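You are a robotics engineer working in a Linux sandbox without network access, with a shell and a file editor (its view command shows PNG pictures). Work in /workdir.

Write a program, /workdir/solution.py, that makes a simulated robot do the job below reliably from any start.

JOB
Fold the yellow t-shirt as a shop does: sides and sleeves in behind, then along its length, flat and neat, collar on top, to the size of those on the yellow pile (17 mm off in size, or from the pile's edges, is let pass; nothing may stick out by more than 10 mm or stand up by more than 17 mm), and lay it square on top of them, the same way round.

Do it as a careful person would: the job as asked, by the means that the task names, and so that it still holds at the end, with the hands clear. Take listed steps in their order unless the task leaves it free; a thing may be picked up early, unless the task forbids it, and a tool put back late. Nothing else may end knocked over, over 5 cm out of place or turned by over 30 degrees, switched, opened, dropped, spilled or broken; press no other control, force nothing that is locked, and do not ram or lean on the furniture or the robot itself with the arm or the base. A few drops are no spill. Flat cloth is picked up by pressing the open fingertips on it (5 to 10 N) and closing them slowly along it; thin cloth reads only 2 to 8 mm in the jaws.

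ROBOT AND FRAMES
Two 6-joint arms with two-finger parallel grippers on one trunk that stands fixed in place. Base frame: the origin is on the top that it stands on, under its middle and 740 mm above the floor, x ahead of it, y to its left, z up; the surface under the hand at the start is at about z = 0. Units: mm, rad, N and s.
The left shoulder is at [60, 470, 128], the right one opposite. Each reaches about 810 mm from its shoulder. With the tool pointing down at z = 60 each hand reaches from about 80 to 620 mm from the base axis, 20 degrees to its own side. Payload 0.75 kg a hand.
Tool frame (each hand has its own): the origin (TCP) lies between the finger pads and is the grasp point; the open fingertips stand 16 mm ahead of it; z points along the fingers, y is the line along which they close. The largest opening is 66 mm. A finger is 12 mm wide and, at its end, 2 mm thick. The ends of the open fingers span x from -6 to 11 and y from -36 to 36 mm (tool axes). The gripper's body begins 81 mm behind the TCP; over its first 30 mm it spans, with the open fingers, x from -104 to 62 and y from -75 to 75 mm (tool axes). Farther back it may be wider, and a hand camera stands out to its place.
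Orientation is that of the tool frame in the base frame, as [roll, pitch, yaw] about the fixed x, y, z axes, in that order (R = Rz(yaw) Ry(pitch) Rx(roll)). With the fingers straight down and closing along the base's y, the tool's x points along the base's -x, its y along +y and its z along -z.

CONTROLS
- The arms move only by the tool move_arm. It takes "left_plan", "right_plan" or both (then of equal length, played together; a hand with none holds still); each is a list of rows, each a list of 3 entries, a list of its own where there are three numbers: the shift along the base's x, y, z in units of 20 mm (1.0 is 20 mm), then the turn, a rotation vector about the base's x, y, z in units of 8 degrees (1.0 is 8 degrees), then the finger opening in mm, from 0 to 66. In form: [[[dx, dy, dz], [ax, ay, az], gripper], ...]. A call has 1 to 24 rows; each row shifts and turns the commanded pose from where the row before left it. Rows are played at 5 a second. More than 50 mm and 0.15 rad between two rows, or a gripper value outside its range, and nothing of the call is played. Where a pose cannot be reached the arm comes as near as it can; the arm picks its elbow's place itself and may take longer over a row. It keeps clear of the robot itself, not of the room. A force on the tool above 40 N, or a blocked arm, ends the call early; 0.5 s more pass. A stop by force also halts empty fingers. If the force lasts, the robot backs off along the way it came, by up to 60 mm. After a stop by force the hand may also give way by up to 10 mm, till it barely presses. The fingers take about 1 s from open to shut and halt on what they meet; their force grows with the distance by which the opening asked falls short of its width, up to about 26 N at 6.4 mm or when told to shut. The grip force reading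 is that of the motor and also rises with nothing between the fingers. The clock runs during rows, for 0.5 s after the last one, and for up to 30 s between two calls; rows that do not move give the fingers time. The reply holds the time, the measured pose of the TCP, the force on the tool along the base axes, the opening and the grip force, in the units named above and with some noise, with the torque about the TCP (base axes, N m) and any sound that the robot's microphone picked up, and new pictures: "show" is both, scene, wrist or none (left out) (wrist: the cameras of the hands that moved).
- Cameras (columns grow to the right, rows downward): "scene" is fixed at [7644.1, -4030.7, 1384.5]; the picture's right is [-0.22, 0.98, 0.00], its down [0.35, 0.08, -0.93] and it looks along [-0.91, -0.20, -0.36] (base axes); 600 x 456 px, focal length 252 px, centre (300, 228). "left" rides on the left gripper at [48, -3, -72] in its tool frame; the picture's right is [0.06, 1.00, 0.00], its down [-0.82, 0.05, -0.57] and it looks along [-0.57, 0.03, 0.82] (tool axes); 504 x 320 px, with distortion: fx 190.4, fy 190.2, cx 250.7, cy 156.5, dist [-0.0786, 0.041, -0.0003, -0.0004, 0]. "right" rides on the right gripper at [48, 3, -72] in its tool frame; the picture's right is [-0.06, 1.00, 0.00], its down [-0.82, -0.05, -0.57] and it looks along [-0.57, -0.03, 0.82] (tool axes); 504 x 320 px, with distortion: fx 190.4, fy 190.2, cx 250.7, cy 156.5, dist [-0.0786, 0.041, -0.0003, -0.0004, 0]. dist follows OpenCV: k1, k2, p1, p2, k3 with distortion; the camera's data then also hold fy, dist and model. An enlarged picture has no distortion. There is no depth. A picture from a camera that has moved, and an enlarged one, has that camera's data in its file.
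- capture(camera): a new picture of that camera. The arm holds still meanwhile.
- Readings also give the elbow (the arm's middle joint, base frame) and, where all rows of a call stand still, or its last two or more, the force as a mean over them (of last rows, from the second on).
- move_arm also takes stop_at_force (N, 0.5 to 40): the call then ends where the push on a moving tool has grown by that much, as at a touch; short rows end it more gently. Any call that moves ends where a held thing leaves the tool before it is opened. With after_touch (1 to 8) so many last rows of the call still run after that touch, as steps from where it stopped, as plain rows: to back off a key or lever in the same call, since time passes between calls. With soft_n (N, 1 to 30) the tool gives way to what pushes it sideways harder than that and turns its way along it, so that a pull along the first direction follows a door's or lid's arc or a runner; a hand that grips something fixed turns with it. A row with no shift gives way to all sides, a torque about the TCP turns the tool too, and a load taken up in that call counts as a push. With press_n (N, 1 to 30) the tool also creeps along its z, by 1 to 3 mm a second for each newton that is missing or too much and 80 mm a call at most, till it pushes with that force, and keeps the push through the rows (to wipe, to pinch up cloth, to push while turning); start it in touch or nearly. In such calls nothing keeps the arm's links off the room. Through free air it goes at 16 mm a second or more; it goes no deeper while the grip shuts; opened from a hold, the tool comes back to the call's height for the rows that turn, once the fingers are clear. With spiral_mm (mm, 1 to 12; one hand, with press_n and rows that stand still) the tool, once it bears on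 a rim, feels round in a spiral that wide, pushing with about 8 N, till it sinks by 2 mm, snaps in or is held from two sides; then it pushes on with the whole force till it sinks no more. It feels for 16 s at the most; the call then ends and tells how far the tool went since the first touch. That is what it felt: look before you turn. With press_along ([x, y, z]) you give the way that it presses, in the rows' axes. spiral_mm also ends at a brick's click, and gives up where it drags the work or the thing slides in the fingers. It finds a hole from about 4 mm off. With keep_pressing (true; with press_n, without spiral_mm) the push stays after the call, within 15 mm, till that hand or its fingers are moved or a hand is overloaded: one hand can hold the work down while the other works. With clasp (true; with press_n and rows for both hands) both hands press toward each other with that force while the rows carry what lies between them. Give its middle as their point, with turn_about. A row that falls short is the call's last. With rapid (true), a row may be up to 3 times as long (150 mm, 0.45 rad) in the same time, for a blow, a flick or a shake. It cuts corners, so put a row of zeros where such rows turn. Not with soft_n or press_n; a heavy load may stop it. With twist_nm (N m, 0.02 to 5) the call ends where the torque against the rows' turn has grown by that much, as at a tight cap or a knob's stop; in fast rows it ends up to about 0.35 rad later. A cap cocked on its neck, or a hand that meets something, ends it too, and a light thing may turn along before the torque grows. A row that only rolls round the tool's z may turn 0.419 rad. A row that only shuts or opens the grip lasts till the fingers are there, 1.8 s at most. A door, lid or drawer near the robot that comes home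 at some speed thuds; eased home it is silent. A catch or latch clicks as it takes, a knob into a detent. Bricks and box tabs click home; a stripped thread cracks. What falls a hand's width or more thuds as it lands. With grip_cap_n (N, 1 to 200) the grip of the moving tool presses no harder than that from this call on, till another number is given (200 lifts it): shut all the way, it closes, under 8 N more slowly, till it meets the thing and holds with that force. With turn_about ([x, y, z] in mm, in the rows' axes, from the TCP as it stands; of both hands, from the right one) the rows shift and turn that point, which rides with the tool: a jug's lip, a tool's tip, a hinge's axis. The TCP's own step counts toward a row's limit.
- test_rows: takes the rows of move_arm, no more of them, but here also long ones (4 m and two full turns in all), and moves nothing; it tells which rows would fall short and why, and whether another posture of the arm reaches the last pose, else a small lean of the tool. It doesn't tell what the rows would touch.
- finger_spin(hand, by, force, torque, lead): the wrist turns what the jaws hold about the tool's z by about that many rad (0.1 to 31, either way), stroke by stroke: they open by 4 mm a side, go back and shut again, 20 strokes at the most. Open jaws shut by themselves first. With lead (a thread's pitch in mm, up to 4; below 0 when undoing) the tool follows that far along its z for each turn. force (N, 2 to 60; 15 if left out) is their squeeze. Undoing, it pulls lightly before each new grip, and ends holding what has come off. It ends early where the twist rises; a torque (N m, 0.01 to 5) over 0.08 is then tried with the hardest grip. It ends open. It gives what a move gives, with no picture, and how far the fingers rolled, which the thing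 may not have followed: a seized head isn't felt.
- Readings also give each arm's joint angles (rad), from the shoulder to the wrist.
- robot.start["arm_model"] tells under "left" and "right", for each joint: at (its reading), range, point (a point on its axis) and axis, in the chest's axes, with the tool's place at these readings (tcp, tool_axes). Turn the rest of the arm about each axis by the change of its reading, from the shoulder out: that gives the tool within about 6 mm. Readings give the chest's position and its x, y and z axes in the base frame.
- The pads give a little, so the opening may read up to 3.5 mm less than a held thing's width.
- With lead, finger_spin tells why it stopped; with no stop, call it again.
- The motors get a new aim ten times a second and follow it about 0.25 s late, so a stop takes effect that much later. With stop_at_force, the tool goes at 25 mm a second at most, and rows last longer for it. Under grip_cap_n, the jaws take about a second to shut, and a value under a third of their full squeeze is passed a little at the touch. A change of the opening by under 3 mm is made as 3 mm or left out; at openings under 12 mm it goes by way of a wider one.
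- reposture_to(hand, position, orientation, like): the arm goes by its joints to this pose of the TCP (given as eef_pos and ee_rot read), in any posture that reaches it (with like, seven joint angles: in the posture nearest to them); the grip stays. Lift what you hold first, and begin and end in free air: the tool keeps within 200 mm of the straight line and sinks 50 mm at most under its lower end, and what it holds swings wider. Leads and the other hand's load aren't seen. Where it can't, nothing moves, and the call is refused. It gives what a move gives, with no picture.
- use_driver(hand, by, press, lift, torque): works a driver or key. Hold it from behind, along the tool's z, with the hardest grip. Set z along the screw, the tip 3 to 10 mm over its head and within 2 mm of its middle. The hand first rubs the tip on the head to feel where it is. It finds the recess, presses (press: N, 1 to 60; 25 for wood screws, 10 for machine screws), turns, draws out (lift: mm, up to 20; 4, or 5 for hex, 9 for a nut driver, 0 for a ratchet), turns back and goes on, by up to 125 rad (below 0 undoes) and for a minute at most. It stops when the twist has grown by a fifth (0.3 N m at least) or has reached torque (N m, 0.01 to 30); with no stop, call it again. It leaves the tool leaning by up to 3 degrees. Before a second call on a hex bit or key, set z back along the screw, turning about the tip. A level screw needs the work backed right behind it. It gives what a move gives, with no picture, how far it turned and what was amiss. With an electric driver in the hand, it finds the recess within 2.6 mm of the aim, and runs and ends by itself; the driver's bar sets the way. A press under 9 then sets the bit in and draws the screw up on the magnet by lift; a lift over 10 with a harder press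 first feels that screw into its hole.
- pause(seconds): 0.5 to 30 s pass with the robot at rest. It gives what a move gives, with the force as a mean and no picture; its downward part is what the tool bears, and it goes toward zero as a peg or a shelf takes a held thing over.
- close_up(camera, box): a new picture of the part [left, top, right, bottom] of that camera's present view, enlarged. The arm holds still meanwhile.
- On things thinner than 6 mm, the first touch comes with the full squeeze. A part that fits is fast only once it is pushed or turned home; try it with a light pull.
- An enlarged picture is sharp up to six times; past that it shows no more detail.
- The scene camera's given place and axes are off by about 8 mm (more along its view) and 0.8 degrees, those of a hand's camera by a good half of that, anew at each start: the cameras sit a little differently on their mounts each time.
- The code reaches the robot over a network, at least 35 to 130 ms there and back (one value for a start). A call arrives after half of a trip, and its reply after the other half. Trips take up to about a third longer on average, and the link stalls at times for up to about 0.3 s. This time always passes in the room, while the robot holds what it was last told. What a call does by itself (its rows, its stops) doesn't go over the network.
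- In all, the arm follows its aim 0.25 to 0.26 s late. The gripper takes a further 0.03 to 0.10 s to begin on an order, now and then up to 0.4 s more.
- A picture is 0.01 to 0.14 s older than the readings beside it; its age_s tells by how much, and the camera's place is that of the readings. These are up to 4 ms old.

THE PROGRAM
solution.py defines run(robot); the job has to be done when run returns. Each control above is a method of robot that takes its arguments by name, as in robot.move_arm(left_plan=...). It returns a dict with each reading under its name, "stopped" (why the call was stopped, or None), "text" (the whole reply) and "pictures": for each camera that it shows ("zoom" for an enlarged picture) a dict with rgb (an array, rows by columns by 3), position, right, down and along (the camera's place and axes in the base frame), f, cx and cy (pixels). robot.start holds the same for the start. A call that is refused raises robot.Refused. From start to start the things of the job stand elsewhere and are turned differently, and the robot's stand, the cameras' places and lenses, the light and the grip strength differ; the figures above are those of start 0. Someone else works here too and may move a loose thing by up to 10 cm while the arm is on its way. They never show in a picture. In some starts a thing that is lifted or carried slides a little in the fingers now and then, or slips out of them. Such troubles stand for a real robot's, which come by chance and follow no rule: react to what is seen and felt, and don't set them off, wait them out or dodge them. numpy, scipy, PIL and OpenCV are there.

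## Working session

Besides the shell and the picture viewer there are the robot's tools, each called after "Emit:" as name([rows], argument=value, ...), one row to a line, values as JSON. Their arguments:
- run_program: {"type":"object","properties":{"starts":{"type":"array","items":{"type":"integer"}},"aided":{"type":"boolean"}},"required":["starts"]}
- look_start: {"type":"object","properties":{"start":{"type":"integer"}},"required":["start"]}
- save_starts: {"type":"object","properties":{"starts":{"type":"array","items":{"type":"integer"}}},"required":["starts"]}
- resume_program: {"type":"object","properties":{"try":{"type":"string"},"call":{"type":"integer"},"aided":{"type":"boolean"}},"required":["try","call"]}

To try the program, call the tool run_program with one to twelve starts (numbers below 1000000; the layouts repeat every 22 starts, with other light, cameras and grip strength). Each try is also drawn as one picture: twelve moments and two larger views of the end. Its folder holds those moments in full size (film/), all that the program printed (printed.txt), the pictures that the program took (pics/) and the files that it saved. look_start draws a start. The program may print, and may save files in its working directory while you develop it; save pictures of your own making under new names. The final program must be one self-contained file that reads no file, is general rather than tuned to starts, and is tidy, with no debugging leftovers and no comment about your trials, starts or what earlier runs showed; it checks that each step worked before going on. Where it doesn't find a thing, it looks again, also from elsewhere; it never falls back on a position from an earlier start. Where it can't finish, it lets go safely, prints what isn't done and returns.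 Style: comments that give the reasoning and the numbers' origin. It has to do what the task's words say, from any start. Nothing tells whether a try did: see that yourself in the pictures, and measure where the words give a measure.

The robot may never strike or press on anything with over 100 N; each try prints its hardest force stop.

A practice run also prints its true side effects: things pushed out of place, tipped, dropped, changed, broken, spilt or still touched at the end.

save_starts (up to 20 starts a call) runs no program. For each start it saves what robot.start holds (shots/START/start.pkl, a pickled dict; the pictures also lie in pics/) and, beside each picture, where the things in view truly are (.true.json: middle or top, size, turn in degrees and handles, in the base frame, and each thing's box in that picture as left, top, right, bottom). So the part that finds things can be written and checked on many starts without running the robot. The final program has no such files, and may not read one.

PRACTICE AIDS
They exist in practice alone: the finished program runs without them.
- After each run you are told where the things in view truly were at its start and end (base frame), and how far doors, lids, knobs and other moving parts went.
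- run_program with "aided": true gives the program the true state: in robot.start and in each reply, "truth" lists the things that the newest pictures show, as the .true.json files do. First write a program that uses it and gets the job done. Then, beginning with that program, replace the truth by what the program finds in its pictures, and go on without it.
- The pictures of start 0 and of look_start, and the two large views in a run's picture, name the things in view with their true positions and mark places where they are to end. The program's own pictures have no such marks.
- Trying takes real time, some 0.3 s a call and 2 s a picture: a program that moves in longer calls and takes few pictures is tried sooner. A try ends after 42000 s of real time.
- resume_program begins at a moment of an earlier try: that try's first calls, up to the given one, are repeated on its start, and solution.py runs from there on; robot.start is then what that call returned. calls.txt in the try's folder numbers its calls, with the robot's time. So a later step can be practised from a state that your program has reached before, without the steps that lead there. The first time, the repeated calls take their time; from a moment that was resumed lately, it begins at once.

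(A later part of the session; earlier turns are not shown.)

```bash
cd /workdir/dev && sed -n 325,340p p1_core.py; cat p2_see.py p3_shape.py
```

```text
        done = np.r_[0, np.cumsum(np.max(spans, axis=0) + 1e-9)]
        marks = np.r_[np.linspace(0, done[-1], math.ceil(done[-1]) + 1)[1:], [done[-1]] * rest]
        return self.play({h: np.stack([np.interp(marks, done, joint) for joint in c.T], 1)
                          for h, c in curves.items()}, **options)

    def travel(self, goals, **options):
        """A swing, if need be by way of other postures; drawn in, an arm can turn freely about its waist."""
        here = {h: self.joints(h) for h in HANDS}
        free = [h for h in HANDS if h in goals or self.grip[h] > 0]     # a hand that holds cloth stays put
        drawn = {h: np.r_[here[h][0], DRAWN_IN] for h in free}
        turned = {h: np.r_[goals.get(h, here[h])[0], DRAWN_IN] for h in free}
        dice = np.random.default_rng(0)

        def detour(start):
            return {h: np.clip((start[h] + goals.get(h, drawn[h]) + drawn[h]) / 3 + dice.normal(0, 0.3, 6), Q_MIN, Q_MAX)
                    for h in free}


# ---------------------------------------------------------------------------
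# Seeing the table.  Hand pictures are laid onto a level plane, which gives a
# plan view in millimetres.
# ---------------------------------------------------------------------------
class Plan:
    """A grid over part of the table: rows run along x, columns along y."""

    def __init__(self, centre, half, cell):
        self.cell = cell
        self.origin = np.asarray(centre[:2], float) - half
        self.shape = tuple((2 * np.broadcast_to(half, 2) / cell).astype(int) + 1)
        self.xy = self.origin + cell * np.stack(np.mgrid[:self.shape[0], :self.shape[1]], -1)

    def read(self, image, points):
        """An image's values at points given in millimetres."""
        index = (np.asarray(points)[..., :2] - self.origin) / self.cell
        return ndimage.map_coordinates(image, np.moveaxis(index, -1, 0), order=1, mode="nearest")

    def depth(self, mask):
        """The distance from a mask's edge in millimetres, positive inside."""
        inner, outer = (cv2.distanceTransform(m.astype(np.uint8), cv2.DIST_L2, 5) for m in (mask, ~mask))
        return np.clip(np.where(mask, inner - .5, .5 - outer), -1e4, 1e4) * self.cell

    def opened(self, mask, radius):
        """The mask without its parts that are too narrow for a disc."""
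        return self.depth(self.depth(mask) > radius) > -radius

    def closed(self, mask, radius):
        return ~self.opened(~mask, radius)

    def lay(self, view, z, hidden=()):
        """A view's colours on the plane at height z, and how well each cell is seen."""
        points = np.dstack([self.xy, np.broadcast_to(z, self.shape)])
        pixels = view.project(points)
        colour = cv2.remap(view.rgb, pixels, None, cv2.INTER_CUBIC).astype(np.float32) * view.gain
        ray = view.camera()[0] - points
        far = np.linalg.norm(ray, axis=2)
        sharp = np.minimum(view.k[0, 0] / far * self.cell, 1)
        return colour, cv2.remap(view.usable(hidden), pixels, None, cv2.INTER_LINEAR) * (ray[..., 2] / far) ** 2 * sharp

    def mosaic(self, views, z, hidden=()):
        total, weight = np.zeros(self.shape + (3,)), np.zeros(self.shape)
        for view in views:
            colour, w = self.lay(view, z, hidden)
            w = w.astype(float) ** 8      # nearly a choice of the best view, but without seams
            total += colour * w[..., None]
            weight += w
        return (total / np.maximum(weight, 1e-30)[..., None]).astype(np.float32), weight > 1e-14

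    def carve(self, views, z):
        """The cells at height z that are cloth in every view that shows them, and how surely each is printed on."""
        points = np.dstack([self.xy, np.broadcast_to(z, self.shape)])
        solid, ink, count = np.ones(self.shape, bool), np.zeros(self.shape), np.zeros(self.shape)
        for view in views:
            pixels, ray = view.project(points), view.camera()[0] - points
            seen = cv2.remap(view.usable(), pixels, None, cv2.INTER_LINEAR) > 0.3
            seen &= ray[..., 2] > 0.7 * np.linalg.norm(ray, axis=2)
            layers = cv2.remap(cloth_in(view), pixels, None, cv2.INTER_LINEAR)
            solid &= ~seen | (layers[..., 0] > 0.5)
            ink += seen * layers[..., 1]
            count += seen
        solid = ndimage.binary_fill_holes(solid & (count > 0))
        return solid, solid * ink / np.maximum(count, 1)


def balance(views):
    """Sets each camera's gains so that the table top, the lightest wide grey in sight, reads 200 in each colour."""
    spots = np.stack(np.mgrid[-420:421:12, -420:421:12, 0:1], -1).reshape(-1, 3)
    for hand in HANDS:
        own, colours = [view for view in views if view.hand == hand], []
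        for view in own:
            pixels = view.project(spots)[None]
            seen = cv2.remap(view.usable(), pixels, None, cv2.INTER_NEAREST) > 0.9
            colours.append(cv2.remap(view.rgb, pixels, None, cv2.INTER_LINEAR)[seen])
        colours = np.vstack(colours).astype(float)
        colours = colours[colours.min(1) > 0.68 * colours.max(1)]
        bright = colours.sum(1)
        own[0].gain[:] = 200 / np.median(colours[bright > 0.85 * np.percentile(bright, 92)], axis=0)


def tint(colour):
    """How far a colour lacks blue (0 for grey), and its hue from 0 for red to 1 for pure yellow."""
    r, g, b = np.moveaxis(colour, -1, 0)
    return 1 - 2 * b / np.maximum(r + g, 1), (g - b) / np.maximum(r - b, 1)


def yellow(colour):
    """Shirt cloth has a strength of 0.45 to 0.7 at a hue of 0.75; bare wood about 0.35 at a hue of 0.6."""
    strength, hue = tint(colour)
    return (strength > 0.31 + 2.2 * np.maximum(0.74 - hue, 0)) & (hue < 1.05) & (colour[..., 0] > 25)


def lettered(colour):
    """The dull violet of the print's lettering."""
    r, g, b = np.moveaxis(colour, -1, 0)
    return (b > 1.04 * g) & (r > 1.02 * g) & (b > 0.85 * r) & (g > 40) & (g < 175)


def cloth_in(view):
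    """Two layers over a picture: 1 where it shows shirt cloth, and 1 where that cloth is printed on."""
    if view.layers is None:
        colour = cv2.GaussianBlur(view.rgb * view.gain, (0, 0), 0.7)
        plain, disc = yellow(colour), np.ones((3, 3), bool)
        plain = ndimage.binary_propagation(ndimage.binary_opening(plain, disc), mask=plain)
        cloth = ndimage.binary_fill_holes(ndimage.binary_closing(np.pad(plain, 1, "edge"), disc))[1:-1, 1:-1]
        view.layers = np.dstack([cloth, cloth & ~plain & (colour.max(2) > 60)]).astype(np.float32)
    return view.layers


class Lookouts:
    """Safe poses from which the hand cameras look down on the table."""

    def __init__(self, arms):
        self.arms, self.poses = arms, {}
        for hand, sign in zip(HANDS, (1, -1)):
            found = []
            for height, out, swing, (yaw, lean) in itertools.product(
                    (260, 330, 410, 490), range(130, 620, 60), range(-165, 20, 12),
                    # With the hand turned round, the camera gets farthest out and still looks straight down.
                    [*itertools.product((-70, -35, 0, 35, 70), (-12, 0, 14)), (-140, -22), (140, -22)]):
                eye = at(SHOULDER[hand][:2] + out * towards(sign * rad(swing)), height)
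                r = tool(sign * rad(swing + yaw), rad(lean) * towards(sign * rad(swing + yaw)))
                p = eye - r @ [48, 0, -72]      # where the camera rides on the hand
                if sign * p[1] > 20 and (height > 300 or out > 450) and reachable(hand, p, r):
                    q = inverse(hand, p, r)
                    if pole_gap(hand, q) > 40:
                        found.append((q, eye, r))
            self.poses[hand] = [np.array(x) for x in zip(*found)]

    def quality(self, hand, spots):
        """How well each pose shows each spot: best from straight above and near."""
        _, eye, r = self.poses[hand]
        ray = (spots[None] - eye[:, None]).astype(np.float32)
        v = ray @ r.astype(np.float32)
        # Clear of the fingers and inside the picture: from 2 degrees short of the fingers' direction
        # to 23 beyond it, and 42 degrees to each side.
        inside = (-v[..., 0] > -0.035 * v[..., 2]) & (-v[..., 0] < 0.42 * v[..., 2]) & (np.abs(v[..., 1]) < 0.9 * v[..., 2])
        far = np.linalg.norm(ray, axis=2)
        return inside * (0.3 + 0.7 * (ray[..., 2] / far) ** 4) * np.minimum(480 / far, 1)

    def scan(self, spots, z=0., hands=HANDS, enough=0.8, rounds=4, zoom=2):
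        """Pictures that together show all the spots, chosen one after another for what they add."""
        arms = self.arms
        spots = np.c_[np.asarray(spots)[:, :2], np.full(len(spots), z)]
        qualities = {h: np.minimum(self.quality(h, spots), enough) for h in hands}
        have, views = np.zeros(len(spots)), []
        for _ in range(rounds):
            goals = {}
            for hand in sorted(hands, key=lambda h: -np.maximum(qualities[h] - have, 0).mean(1).max()):
                joints = self.poses[hand][0]
                gain = np.maximum(qualities[hand] - have, 0).mean(1)
                worth = gain / (1 + 0.08 * np.abs(joints - arms.joints(hand)).max(1))
                safe = (k for k in np.argsort(-worth)[:400] if gain[k] > 0.006 and arms.intrusion(hand, joints[k], 40) == 0)
                for k in itertools.islice(safe, 40):
                    if arms.clear({**goals, hand: joints[k]}):
                        goals[hand] = joints[k]
                        have = np.maximum(have, qualities[hand][k])
                        break
            if not goals:
                break
            arms.swing(goals, rest=1, grips=dict.fromkeys(goals, OPEN))
            for hand in goals:
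                views += shoot(arms, hand, zoom)
        return views


def shoot(arms, hand, zoom=2):
    """A picture, and enlarged ones of those parts of its free half that show cloth."""
    view = arms.view(hand)
    views = [view]
    cloth = yellow(view.rgb * view.gain) & view.free()
    cloth[170:] = False
    cloth = cv2.morphologyEx(cloth.astype(np.uint8), cv2.MORPH_OPEN, np.ones((3, 3), np.uint8)) > 0
    height, width = np.array(cloth.shape) // max(zoom, 1)
    while zoom > 1 and cloth.sum() > 150 and len(views) < 7:
        rows, columns = np.nonzero(cloth)
        left = int(np.clip(columns.min() - 12, 0, cloth.shape[1] - width))
        top = int(np.clip(rows[columns < left + width].min() - 12, 0, cloth.shape[0] - height))
        views.append(arms.view(hand, (left, top, left + width, top + height)))
        cloth[top:top + height - 12, left:left + width - (12 if left + width < cloth.shape[1] else 0)] = False
    return views


# ---------------------------------------------------------------------------
# The shirt's outline.  In the shirt's own frame u runs from the collar's two
# tips towards the hem and v across, from the middle line.
# ---------------------------------------------------------------------------
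LENGTH, WIDTH = 430., 300.      # of the spread shirt's body, measured in plan views
# Half of the yoke's outline as (u, v): the back of the neck, the collar's tip and the sloping shoulder.
HALF_YOKE = np.array([(12.5, 0), (12.3, 8), (11.6, 16), (10.3, 24), (8.3, 32), (5.6, 40), (2.8, 47), (1.5, 52),
                      (5, 57), (9, 63), (13, 71), (17, 79), (21, 87), (26, 97), (31, 108)])
YOKE = np.vstack([HALF_YOKE, HALF_YOKE[1:] * [1, -1]])
HALF_SHIRT = np.array([(2, 52), (25, 100), (48, 150), (95, 222), (170, 185), (255, 150), (345, 150), (LENGTH, 150)])
STATIONS = np.arange(35., LENGTH - 10, 10)    # the u at which the sides are measured


class Frame:
    """A place and a heading on the table."""

    def __init__(self, origin, angle):
        self.origin, self.angle = np.asarray(origin, float), float(angle)
        self.axes = np.array([towards(angle), towards(angle + math.pi / 2)])

    def world(self, uv):
        return self.origin + np.asarray(uv, float) @ self.axes

    def local(self, xy):
        return (np.asarray(xy)[..., :2] - self.origin) @ self.axes.T

    def area(self, u, v, count=(11, 9)):
        """A grid of points over the rectangle with these ranges."""
        return self.world(list(itertools.product(np.linspace(*u, count[0]), np.linspace(*v, count[1]))))


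def fit(misses, start):
    """The figures, all in about millimetres, that make the misses least; a few wide ones count for little."""
    steps = np.eye(len(start)) / 2
    return optimize.least_squares(misses, start, lambda x: np.array([misses(x + e) - misses(x - e) for e in steps]).T,
                                  loss="cauchy", f_scale=1.5, max_nfev=20).x


class Shape:
    """A patch of cloth in a plan view."""

    def __init__(self, plan, colour, mask):
        self.plan, self.colour, self.mask = plan, colour, mask
        self.depth = cv2.GaussianBlur(plan.depth(mask), (0, 0), 0.8)
        self.points = plan.xy[mask]
        self.area = len(self.points) * plan.cell ** 2
        outline = max(cv2.findContours(mask.astype(np.uint8), cv2.RETR_EXTERNAL, cv2.CHAIN_APPROX_NONE)[0], key=len)
        self.outline = plan.origin + plan.cell * outline[:, 0, ::-1]
        self.centre = self.points.mean(0)

    def inside(self, points):
        return self.plan.read(self.depth, points)

    def inward(self, point, radius=30):
        """The direction in which the cloth lies, seen from a point of its edge."""
        return unit(self.points[np.linalg.norm(self.points - point, axis=1) < radius].mean(0) - point)

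    def printed(self):
        """The points that show the print."""
        return self.plan.xy[self.plan.opened((self.depth > 3) & ~yellow(self.colour) & (self.colour.max(2) > 70), 2.5)]

    def fit_yoke(self, span=115, body=150):
        """The frame that puts the yoke's outline on this one, and the mean miss in millimetres.

        The yoke is compared out to `span` on each side, and cloth has to follow it as far as `body`.
        """
        yoke = YOKE[np.abs(YOKE[:, 1]) < span]
        chest = np.mgrid[45:body + 1:35, -60:61:40].reshape(2, -1).T

        def misses(pose):
            frame = Frame(pose[:2], pose[2] / 100)
            return np.r_[self.inside(frame.world(yoke)), np.minimum(self.inside(frame.world(chest)), 0) / 2]

        def cost(pose):
            return np.minimum(np.abs(misses(pose)), 8).sum() / len(yoke)

        # Any point of the outline may be the back of the neck; the chord across it gives the heading.
        points = self.outline[::2]
        reach = int(22 / self.plan.cell)
        chords = np.roll(points, reach, 0) - np.roll(points, -reach, 0)
        angles = np.arctan2(chords[:, 0], -chords[:, 1])
        ahead = np.c_[np.cos(angles), np.sin(angles)]
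        flip = self.inside(points + 25 * ahead) < self.inside(points - 25 * ahead)
        angles, ahead[flip] = angles + math.pi * flip, -ahead[flip]
        starts = sorted(np.c_[points - HALF_YOKE[0, 0] * ahead, 100 * angles], key=cost)[:6]
        best = min((fit(misses, start) for start in starts), key=cost)
        return Frame(best[:2], wrap(best[2] / 100)), cost(best)


def cloth_patches(plan, views, z, hidden=()):
    """The patches of shirt cloth in a plan view at height z, the largest first."""
    colour, seen = plan.mosaic(views, z, hidden)
    colour = cv2.GaussianBlur(colour, (0, 0), 0.6)
    mask = plan.opened(yellow(colour) & seen, 3)
    # The print is not yellow: add its strokes, and fill what is enclosed.
    lettering = (plan.depth(mask) > -9) & seen & lettered(colour)
    mask = ndimage.binary_fill_holes(plan.closed(mask | lettering, 3))
    labels, count = ndimage.label(mask)
    sizes = np.bincount(labels.ravel(), minlength=count + 1)[1:] * plan.cell ** 2
    return [Shape(plan, colour, labels == k + 1) for k in np.argsort(-sizes) if sizes[k] > 8000]


def reaches(shape, frame, stations=STATIONS):
    """How far the cloth reaches out from the middle line at each station, for v > 0 and for v < 0."""
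    u, v = frame.local(shape.outline).T
    near = np.abs(u - stations[:, None]) < 6
    return np.array([np.where(near, sign * v, 0).max(1) for sign in (1, -1)])


def ends(shape, frame, v, width=6):
    """The u at which the cloth begins and ends, at v from the middle line."""
    local = frame.local(shape.points)
    u = local[np.abs(local[:, 1] - v) < width, 0]
    return np.percentile(u, [0.5, 99.5])


def sides_of(frame):
    """The sign of v on each hand's side of the shirt."""
    left = 1 if frame.axes[1][1] > 0 else -1
    return {"left": left, "right": -left}
```

```bash
cd /workdir/dev && cat p4_table.py p5_hands.py
```

```text
# ---------------------------------------------------------------------------
# The table and the pile.
# ---------------------------------------------------------------------------
PACKET = np.array([229., 189.])     # length and width of a shirt on the pile, with its rounded edges
LAYER = 20.7                        # its thickness


class Pile(Frame):
    """The middle of the pile's top shirt, sought near a point; the heading points to its collar."""

    def __init__(self, views, near, within, top):
        self.top = top
        rough, window = Plan(near, within + 150, 4.), Plan((0, 0), 180, 4.)
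        solid, ink = (layer.astype(np.float32) for layer in rough.carve(views, top - 8))
        best = -math.inf
        for angle in np.radians(np.arange(0, 360, 6)):
            # A rectangle of cloth with none round it, and with the whole print on it, towards the fold.
            u, v = np.moveaxis(Frame((0, 0), angle).local(window.xy), -1, 0)
            beyond = np.maximum(np.abs(u) - PACKET[0] / 2, np.abs(v) - PACKET[1] / 2)
            face, ring = beyond < -10, (beyond > 5) & (beyond < 30)
            chest = face & (u > -85) & (u < 25)
            score = (cv2.filter2D(solid, -1, face / face.sum() - 0.6 * ring / ring.sum())
                     + cv2.filter2D(ink, -1, (2. * chest - face) / chest.sum()))
            score[np.linalg.norm(rough.xy - near, axis=2) > within] = -1
            if score.max() > best:
                best, pose = score.max(), np.r_[rough.xy[np.unravel_index(score.argmax(), score.shape)], 100 * angle]

        fine = Plan(pose[:2], 175, 1.5)
        solid, ink = fine.carve(views, top - 8)
        depth = cv2.GaussianBlur(fine.depth(solid), (0, 0), 0.8)
        steps = np.linspace(-.8, .8, 9)
        sides = np.array([(s, side) for s in steps for side in (-1, 1)] + [(-1, s) for s in steps])
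        collar = YOKE[np.abs(YOKE[:, 1]) < 75]

        def misses(guess):
            half = guess[3:] / 2
            outline = Frame(guess[:2], guess[2] / 100).world(np.vstack([sides * half, (half[0], 0) - collar]))
            return np.r_[fine.read(depth, outline), (guess[3:] - PACKET + 10) / 3]

        found = fit(misses, np.r_[pose, PACKET - 10])
        super().__init__(found[:2], wrap(found[2] / 100))
        self.sure = best > 1.05 and np.minimum(np.abs(misses(found)), 8).mean() < 3.5
        NOTE("pile", found[:2], round(math.degrees(self.angle), 1), found[3:], "score", round(best, 2), "miss", np.minimum(np.abs(misses(found)), 8).mean().round(1), top)  # DEV

    def beyond(self, points):
        """How far points lie outside the pile."""
        return np.linalg.norm(np.maximum(np.abs(self.local(points)) - PACKET / 2, 0), axis=-1)

    def spots(self, margin=0., count=(7, 7)):
        half = PACKET / 2 + margin
        return self.area((-half[0], half[0]), (-half[1], half[1]), count)

    def block(self):
        """Points round a box that holds the pile, whose shirts lie a few millimetres askew."""
        return np.array([at(point, z) for point in self.spots(9, (4, 4)) for z in (0, self.top + 3)])

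    def measure_top(self, views):
        """The height of a whole number of shirts at which the views agree best on where the print is."""
        plan = Plan(self.origin, 130, 2.)

        def agreement(z):
            inks = [plan.carve([view], z)[1] for view in views]
            return sum((a * b).sum() / math.sqrt((a * a).sum() * (b * b).sum() + 1) for a, b in itertools.combinations(inks, 2))

        NOTE("tops", [round(agreement(z), 2) for z in LAYER * np.arange(1, 7)])  # DEV
        return max(LAYER * np.arange(1, 7), key=lambda z: agreement(z) - 1e-4 * abs(z - self.top))


class Table:
    """What the robot knows of its table: the bare top, the things on it and the pile."""

    def __init__(self, arms, views):
        self.arms, self.lookouts, self.plan = arms, Lookouts(arms), Plan((0, 0), 850, 5.)
        arms.skyline = lambda points: np.clip(2 * (np.abs(points[:, 0]) - 420), 70, 280)    # till more is known
        self.near = Frame((0, 0), 0).area((-120, 340), (-330, 330))
        views = views + self.lookouts.scan(self.near, enough=0.6, zoom=1)
        balance(views)
        self.pile = Pile(views[2 * len(SURVEY):], (60, 0), 420, 3 * LAYER)
        self.find_pile(measure=True)
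        for _ in range(3):
            frontier = self.chart(views)
            if len(frontier) < 600:
                break
            views += self.lookouts.scan(frontier[::len(frontier) // 150], enough=0.45, rounds=2, zoom=1)
        KEEP("chart", views)  # DEV
        arms.skyline, arms.side = self.skyline, np.sign(self.plan.xy[self.margin > 0][:, 0].mean())

    def chart(self, views):
        """Finds the table's outline and the things on it.  Returns the unseen places where it may go on."""
        plan = self.plan
        colour, seen = plan.mosaic(views, 0, [self.pile.block()])
        radius = np.linalg.norm(plan.xy, axis=2)
        grey = plan.opened(seen & (np.ptp(colour, axis=2) < 0.2 * colour.max(2)) & (colour.min(2) > 140), 9)
        labels = ndimage.label(grey)[0]
        sizes = np.bincount(labels[radius < 420], minlength=2)
        bare = grey & np.isin(labels, np.flatnonzero(sizes > 0.15 * sizes[1:].max()))
        if plan.depth(bare).max() < 80:
            raise Trouble("the table is not to be seen")
        hull = cv2.convexHull(np.argwhere(plan.opened(bare & (np.abs(plan.xy[..., 1]) < 560), 45))[:, ::-1].astype(np.int32))
        self.margin = plan.depth(cv2.fillConvexPoly(np.zeros(plan.shape, np.uint8), hull, 1) > 0)
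        # What else lies on the table stays there, but for the shirts: they are the only large yellow things.
        labels = ndimage.label(plan.closed(yellow(colour) & seen & (self.margin > 0), 12))[0]
        cloth = (labels > 0) & (np.bincount(labels.ravel()) * plan.cell ** 2 > 15000)[labels]
        loose = plan.xy[cloth & (self.pile.beyond(plan.xy) > 20)]
        self.heap = Frame(np.median(loose, axis=0), 0).area((-115, 115), (-115, 115)) if len(loose) else self.near
        cloth |= self.pile.beyond(plan.xy) < 20
        self.things = plan.depth(plan.opened(seen & ~bare & (self.margin > 10) & (plan.depth(cloth) < -35), 18))
        self.dev = colour  # DEV
        return plan.xy[~seen & (plan.depth(bare) > -120) & (radius > 250) & (radius < 650)
                       & (self.pile.beyond(plan.xy) > 60)]

    def skyline(self, points):
        """Heights to keep above.  Things on the table are low; off it, the first hand's breadth is seen to be clear."""
        off = np.clip(1.5 * (-self.plan.read(self.margin, points) - 70), 6, 280)
        low = np.where(self.plan.read(self.things, points) > -10, 80, (self.pile.beyond(points) < 12) * (self.pile.top + 8))
        return np.maximum(off * (np.linalg.norm(points[:, :2], axis=1) > 450), np.maximum(low, 6))

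    def look(self, spots, z, **options):
        arms = self.arms
        if min(arms.tip(h)[2] for h in HANDS) < 260 and arm_gap({h: arms.joints(h) for h in HANDS}) < 120:
            stand_back(arms, *HANDS)
        return self.lookouts.scan(spots, z, **options)

    def find_pile(self, measure=False):
        """Looks at the pile from straight above, and again, then all round, if it isn't where it was."""
        arms = self.arms
        for attempt in range(5):
            last = self.pile
            hand = min(HANDS, key=lambda h: np.linalg.norm(last.origin - SHOULDER[h][:2]))
            stand_back(arms, other(hand))
            views = self.look(last.spots(20), last.top, hands=[hand], rounds=1, enough=1)
            p, r = forward(hand, arms.joints(hand))[:2]
            for place in (p + 70 * r[:, 1], p - 70 * r[:, 1])[:2 * measure]:
                q = inverse(hand, place, r)
                if reachable(hand, place, r) and pole_gap(hand, q) > 25 and arms.clear({hand: q}):
                    arms.swing({hand: q}, rest=1)
                    views += shoot(arms, hand)
            _KEEP.setdefault("piles", []).append(views)  # DEV
            top = last.measure_top([view for view in views if view.dist.any()]) if measure else last.top
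            self.pile = Pile(views, last.origin, 130, top)
            if self.pile.sure and np.linalg.norm(self.pile.origin - last.origin) < 35:
                return
            if not self.pile.sure and attempt:
                self.pile = Pile(self.look(self.near, top, enough=0.7, zoom=1), last.origin, 420 if measure else 150, top)
        raise Trouble("the yellow pile is not to be found")

    def find_shirt(self, spots, z):
        """The shirt as it lies now.  Where it reaches beyond the spots, or isn't among them, the look is widened."""
        views = []
        for _ in range(4):
            views += self.look(spots, z, rounds=3)
            plan = Plan((spots.max(0) + spots.min(0)) / 2, np.ptp(spots, axis=0) / 2 + 130, 1.5)
            patches = cloth_patches(plan, views, z, [self.pile.block()])
            if not patches or patches[0].area < 15000:
                spots = self.plan.xy[::12, ::12][self.margin[::12, ::12] > 0]
                continue
            shirt = patches[0]
            SEEN(self.arms, views, shirt, z)  # DEV
            if np.linalg.norm(shirt.outline[::10, None] - spots, axis=2).min(1).max() < 75:
                return shirt
            spots = shirt.points[::len(shirt.points) // 150]
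        raise Trouble("the shirt is not to be found")

    def work_place(self):
        """The frame in which the shirt is best spread: clear of all else, and within both hands' reach."""
        def excess(values, scale):
            return (np.maximum(values, 0) / scale).max(-1) ** 3

        half = np.vstack([np.linspace(a, b, 3) for a, b in zip(HALF_SHIRT, HALF_SHIRT[1:])] + [(120, 60), (300, 60)])
        origins = np.stack(np.mgrid[-400:401:10, -300:301:10], -1).reshape(-1, 1, 2)
        options = []
        for turn in np.radians(np.arange(-72, 73, 4)):
            frame = Frame((0, 0), self.pile.angle + turn)
            # The cloth itself, the nearest places for the hands, and where the collar lies after the last fold.
            cloth, pinched, collar = (origins + frame.world(np.vstack([points, np.multiply(points, [1, -1])]))
                                      for points in (half, [(15, 76), (85, 215)], [(490, 60)]))
            cost = (turn / rad(60)) ** 2 + excess(70 - self.pile.beyond(cloth), 17)
            cost += excess(50 + self.plan.read(self.things, cloth), 17)
            cost += excess(25 - self.plan.read(self.margin, cloth), 32) + excess(-20 - self.plan.read(self.margin, collar), 22)
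            cost += excess(160 - np.linalg.norm(pinched, axis=-1), 20) + excess(125 - np.linalg.norm(cloth, axis=-1), 20)
            cost += 1e3 * (frame.local(origins)[:, 0, 0] < 85 - 0.7 * np.abs(frame.local(origins)[:, 0, 1]))  # ahead of the pole
            # An upright hand reaches 585 mm from its shoulder, and each 10 degrees of lean add 35 mm.
            for hand, sign in sides_of(frame).items():
                tasks = origins + frame.world(np.multiply([(40, 76), (415, 135), (425, 70)], [1, sign]))
                cost += excess(np.linalg.norm(tasks - SHOULDER[hand][:2], axis=-1) - (535, 580, 600), 48)
                cost += excess(230 - np.linalg.norm(cloth - SHOULDER[hand][:2], axis=-1), 30)
            options.append((cost.min(), Frame(origins[cost.argmin(), 0], wrap(frame.angle))))
        NOTE("work place", *[(round(c, 1), f.origin, round(math.degrees(f.angle))) for c, f in [min(options, key=lambda option: option[0])]])  # DEV
        return min(options, key=lambda option: option[0])[1]


# ---------------------------------------------------------------------------
# Handling cloth: choosing how to hold the hand, pinching and letting go.
# ---------------------------------------------------------------------------
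HOPELESS = 14.     # a strain from which on a spot is taken to be out of reach


def strain(arms, hand, spot, forced=1., beside=None):
    """How awkward a spot is for a hand.

    `forced` weighs each rad by which the reach turns the tool; `beside` is the other arm's posture.
    """
    q = posture(hand, spot)
    p, r = forward(hand, q)[:2]
    crowding = 0. if beside is None else max(0., 30 - arm_gap({hand: q, other(hand): beside}))
    return (np.linalg.norm(p + TIP * r[:, 2] - spot[:3]) + 100 * np.maximum(np.maximum(Q_MIN - q, q - Q_MAX), 0).sum()
            + 0.6 * max(0., 18 - pole_gap(hand, q, arms.side)) + 0.5 * arms.intrusion(hand, q) + 0.4 * crowding
            + forced * angle_between(r, tool(spot[3], spot[4:])))


def wedging(hand, spot, way):
    """How hard a fingertip is driven into the table for each newton that pushes it along that way.

    From about 0.8 on, friction holds it fast like a stick that is pushed ahead.
    """
    push = np.linalg.solve(give(hand, posture(hand, spot)), at(way, 0))
    return -push[2] / np.linalg.norm(push[:2])


def easiest(options, trouble):
    """Of (cost, thing) pairs, the thing whose cost plus trouble is least, and that sum."""
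    best, least = None, math.inf
    for cost, thing in sorted(options, key=lambda option: option[0]):
        if cost >= least:
            break
        cost += trouble(thing)
        if cost < least:
            best, least = thing, cost
    return best, least


def landing(arms, hand, xy, z, across, slack=rad(45), lean=(0., 0.), dip=0., beside=None, twist=0.):
    """The easiest spot, and its strain, at which both fingertips meet the table, closing about along `across`.

    The tool leans only about its closing line, so that the tips stay level, but for `dip`, by which the
    finger that closes in the direction of `across` stands lower than the other.  The wrist is left room
    to turn the tool by `twist` afterwards.
    """
    options = []
    for turn, side, pitch in itertools.product(np.linspace(-slack, slack, 7), (-1, 1),
                                               np.radians([-30, -20, -10, 0, 10, 20, 28, 35, 41, 46])):
        yaw = across + turn + side * math.pi / 2
        spot = make_spot(xy, z, yaw, pitch * towards(yaw) + dip * towards(across + turn))
        options.append(((turn / rad(25)) ** 2 + np.sum((pitch * towards(yaw) - lean) ** 2) / rad(28) ** 2, spot))

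    def trouble(spot):
        way = towards(spot[3] + math.pi / 2)
        stuck = 30 * max(0., wedging(hand, spot, way * np.sign(way @ towards(across))) - 0.6) if dip else 0
        q = posture(hand, spot)
        roll = max(q[5], q[5] - twist, key=abs)
        wound = 0.2 * (roll ** 2 + (q[3] + roll) ** 2) + 2 * max(0., abs(roll) - 1.8)
        return strain(arms, hand, spot, 50, beside) + stuck + wound

    return easiest(options, trouble)


def aloft(arms, hand, xy, z, yaw, lean=(0., 0.), beside=None):
    """The easiest spot near the wished yaw and lean for a hand that already holds cloth, and its strain."""
    extras = [np.zeros(2)] + [rad(size) * towards(rad(way)) for size in (8, 18, 30, 45, 60) for way in range(0, 360, 30)]
    options = [((turn / rad(15)) ** 2 + extra @ extra / rad(30) ** 2, make_spot(xy, z, yaw + turn, lean + extra))
               for turn in np.radians([0, -15, 15, -35, 35]) for extra in extras]
    return easiest(options, lambda spot: strain(arms, hand, spot, 0, beside))


def inward_leans(points):
    """Two grippers are too bulky to stand upright less than 260 mm apart: the lean that each then needs."""
    line = (points["left"] - points["right"])[:2]
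    lean = rad(26) * min(1.1, max(0., (260 - np.linalg.norm(line)) / 120)) * unit(line)
    return {"left": -lean, "right": lean}


def farther_first(points):
    """The hands, the one that has the longer reach first."""
    return sorted(HANDS, key=lambda h: -np.linalg.norm(points[h][:2] - SHOULDER[h][:2]))


def both_aloft(arms, points, z, yaws, leans=None):
    """Spots for two hands that hold cloth and keep clear of each other, and the greater of their strains."""
    spots, worst, beside, leans = {}, 0., None, leans or inward_leans(points)
    for hand in farther_first(points):
        spots[hand], cost = aloft(arms, hand, points[hand], z, yaws[hand], leans[hand], beside)
        worst, beside = max(worst, cost), posture(hand, spots[hand])
    return spots, worst


class Grip:
    """A pinch at the cloth's edge.

    The inner finger presses on the cloth, a bite's length inside the edge, and stays there.  The outer one
    comes down on the bare table, a little lower, and sweeps the edge up against it, with all its layers.
    """

    def __init__(self, arms, hand, edge, inward, bite, z=0., lean=(0., 0.), slack=rad(45), beside=None, dip=rad(6)):
        self.bite, self.opening = bite, min(OPEN, bite + 16)
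        self.spot, self.cost = landing(arms, hand, edge + bite * inward, z, heading(inward), slack, lean, dip, beside)
        self.edge, self.inward = edge, inward
        # A leaning finger meets the table with one corner of its end, so that is what has to be aimed.
        flank = forward(hand, posture(hand, self.spot))[1][:, 0]
        self.spot = shifted(self.spot, flank * np.clip(30 * flank[2], -8, 4))
        closing = towards(self.spot[3] + math.pi / 2)
        self.drift = closing * np.sign(closing @ inward) * (self.opening / 2 - 1.5)

    def start(self):
        """The spot at which the open fingers come down."""
        return shifted(self.spot, -self.drift)

    def correct(self, view, height):
        """Shifts the grip to where a close picture shows the edge, which lies at about that height."""
        steps = np.arange(-32., 42)
        along = np.array([-self.inward[1], self.inward[0]])
        xy = self.edge + steps[:, None, None] * self.inward + np.arange(-4, 5, 2)[:, None] * along
        pixels = view.project(np.dstack([xy, np.full(xy.shape[:2], height)]))
        seen = cv2.remap(view.usable(), pixels, None, cv2.INTER_LINEAR).min(1) > 0.1
        cloth = yellow(cv2.remap(view.rgb, pixels, None, cv2.INTER_LINEAR) * view.gain).mean(1) > 0.5
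        # From outside inwards: three steps of bare table, then, after a blurred one or two, four of cloth.
        edges = [k for k in range(5, len(steps) - 4)
                 if seen[k - 5:k + 4].all() and cloth[k:k + 4].all() and not cloth[k - 5:k - 2].any()]
        NOTE("  edge", view.hand, steps[edges[0]] if edges else None, int(seen.sum()))  # DEV
        if edges:
            self.spot = shifted(self.spot, (steps[edges[0]] - 0.5) * self.inward)


def stand_off(arms, spots):
    """Brings the open hands to 100 mm from their spots: back along the fingers, if there is room for that."""
    places = {}
    for hand, spot in spots.items():
        back = -100 * forward(hand, posture(hand, spot))[1][:, 2]
        places[hand] = easiest([(0, shifted(spot, back, max(back[2], 85))), (2, shifted(spot, z=100))],
                               lambda place: strain(arms, hand, place))[0]
    arms.travel({h: posture(h, s) for h, s in places.items()}, grips=dict.fromkeys(spots, OPEN), rest=1, learn=0.5)
    arms.spot.update(places)


def pressing(hand, spot, force, opening=0., beyond=1.5):
    """The command that presses the lowest corner of the fingertips straight down at a spot.

    The joints are springs, so it lies below the spot and off to one side, and `beyond` that by some
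    millimetres for what isn't known of the height.
    """
    q = posture(hand, spot)
    x, y = forward(hand, q)[1][2, :2]
    corner = max(6 * x, -11 * x) + abs(y) * opening / 2     # a finger's end spans -6 to 11 mm along the tool's x
    yielding = give(hand, q)[2]
    way = -yielding * (force + beyond / yielding[2])
    return shifted(spot, way, way[2] + corner)


def pinch(arms, spots, openings, drifts=None, height=35., force=8.):
    """Presses the fingertips on the cloth and shuts them slowly, while the hands drift sideways.

    A halt over the spot takes out what the joints' friction has left of error.
    """
    Move(arms, spots).to({h: shifted(s, z=height) for h, s in spots.items()}, 20, openings, 5).play(learn=1)
    PEEK(arms, spots, "hover")  # DEV
    near = {h: pressing(h, s, 0, arms.grip[h], -2) for h, s in spots.items()}
    pressed = {h: pressing(h, s, force, arms.grip[h]) for h, s in spots.items()}
    shut = {h: pressing(h, shifted(s, (drifts or {}).get(h, (0, 0))), force) for h, s in spots.items()}
    rows = math.ceil(max(arms.grip[h] for h in spots) / 7)
    if not Move(arms, spots).to(near, step=14).to(pressed).to().to(shut, grip=0, rows=rows).play():
        # Cloth that buckles between the fingers can pass for a lost hold, which ends the call.
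        Move(arms, spots).to(grip=0).play()
    NOTE("pinched", {h: (arms.tip(h).round(1).tolist(), arms.width(h)) for h in spots})  # DEV


def take(arms, grips, edge_height, height=35.):
    """Has each hand look at its edge from close by, and pinch it.  Returns the hands that hold cloth."""
    stand_off(arms, {h: g.start() for h, g in grips.items()})
    for hand, grip in grips.items():
        view = arms.view(hand)
        _KEEP.setdefault("spy", []).append([len(_LOG), view, grip.spot.copy(), grip.inward, grip.bite, edge_height])  # DEV
        grip.correct(view, edge_height)
    pinch(arms, {h: g.start() for h, g in grips.items()}, {h: g.opening for h, g in grips.items()},
          {h: g.drift for h, g in grips.items()}, height)
    for hand, grip in grips.items():
        NOTE("  slid", hand, arms.tip(hand)[:2] - grip.spot[:2])  # DEV
        grip.spot[:2] = arms.tip(hand)[:2]
    return [h for h in grips if holding(arms, [h])]


def holding(arms, hands):
    """Empty fingers read 0; even one layer of cloth keeps them 0.6 mm apart."""
    return all(arms.width(h) > 0.4 for h in hands)


def let_go(arms, hands, opening=30., strokes=None):
    """Opens and rises.

    A stroke is a sideways shift, which lays the pinched bit over: first the finger on that side moves
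    away while the other one stays, then the other one follows it, rising.
    """
    PEEK(arms, hands, "held")  # DEV
    opened, stroked = {}, {}
    for hand in hands:
        stroke = (strokes or {}).get(hand, np.zeros(2))
        closing = forward(hand, arms.joints(hand))[1][:, 1] * opening / 2
        opened[hand] = shifted(arms.spot[hand], closing * np.sign(closing[:2] @ stroke), abs(closing[2]))
        stroked[hand] = shifted(opened[hand], stroke, 0.4 * np.linalg.norm(stroke))
    move = Move(arms, hands).to(opened, grip=opening, rows=3).to().to(stroked, step=14)
    if not move.to({h: shifted(s, z=100) for h, s in stroked.items()}).play():
        Move(arms, hands).to(grip=opening).to({h: shifted(arms.spot[h], z=100) for h in hands}).play()


def stand_back(arms, *hands):
    arms.travel({h: np.r_[arms.joints(h)[0], DRAWN_IN] for h in hands})
```

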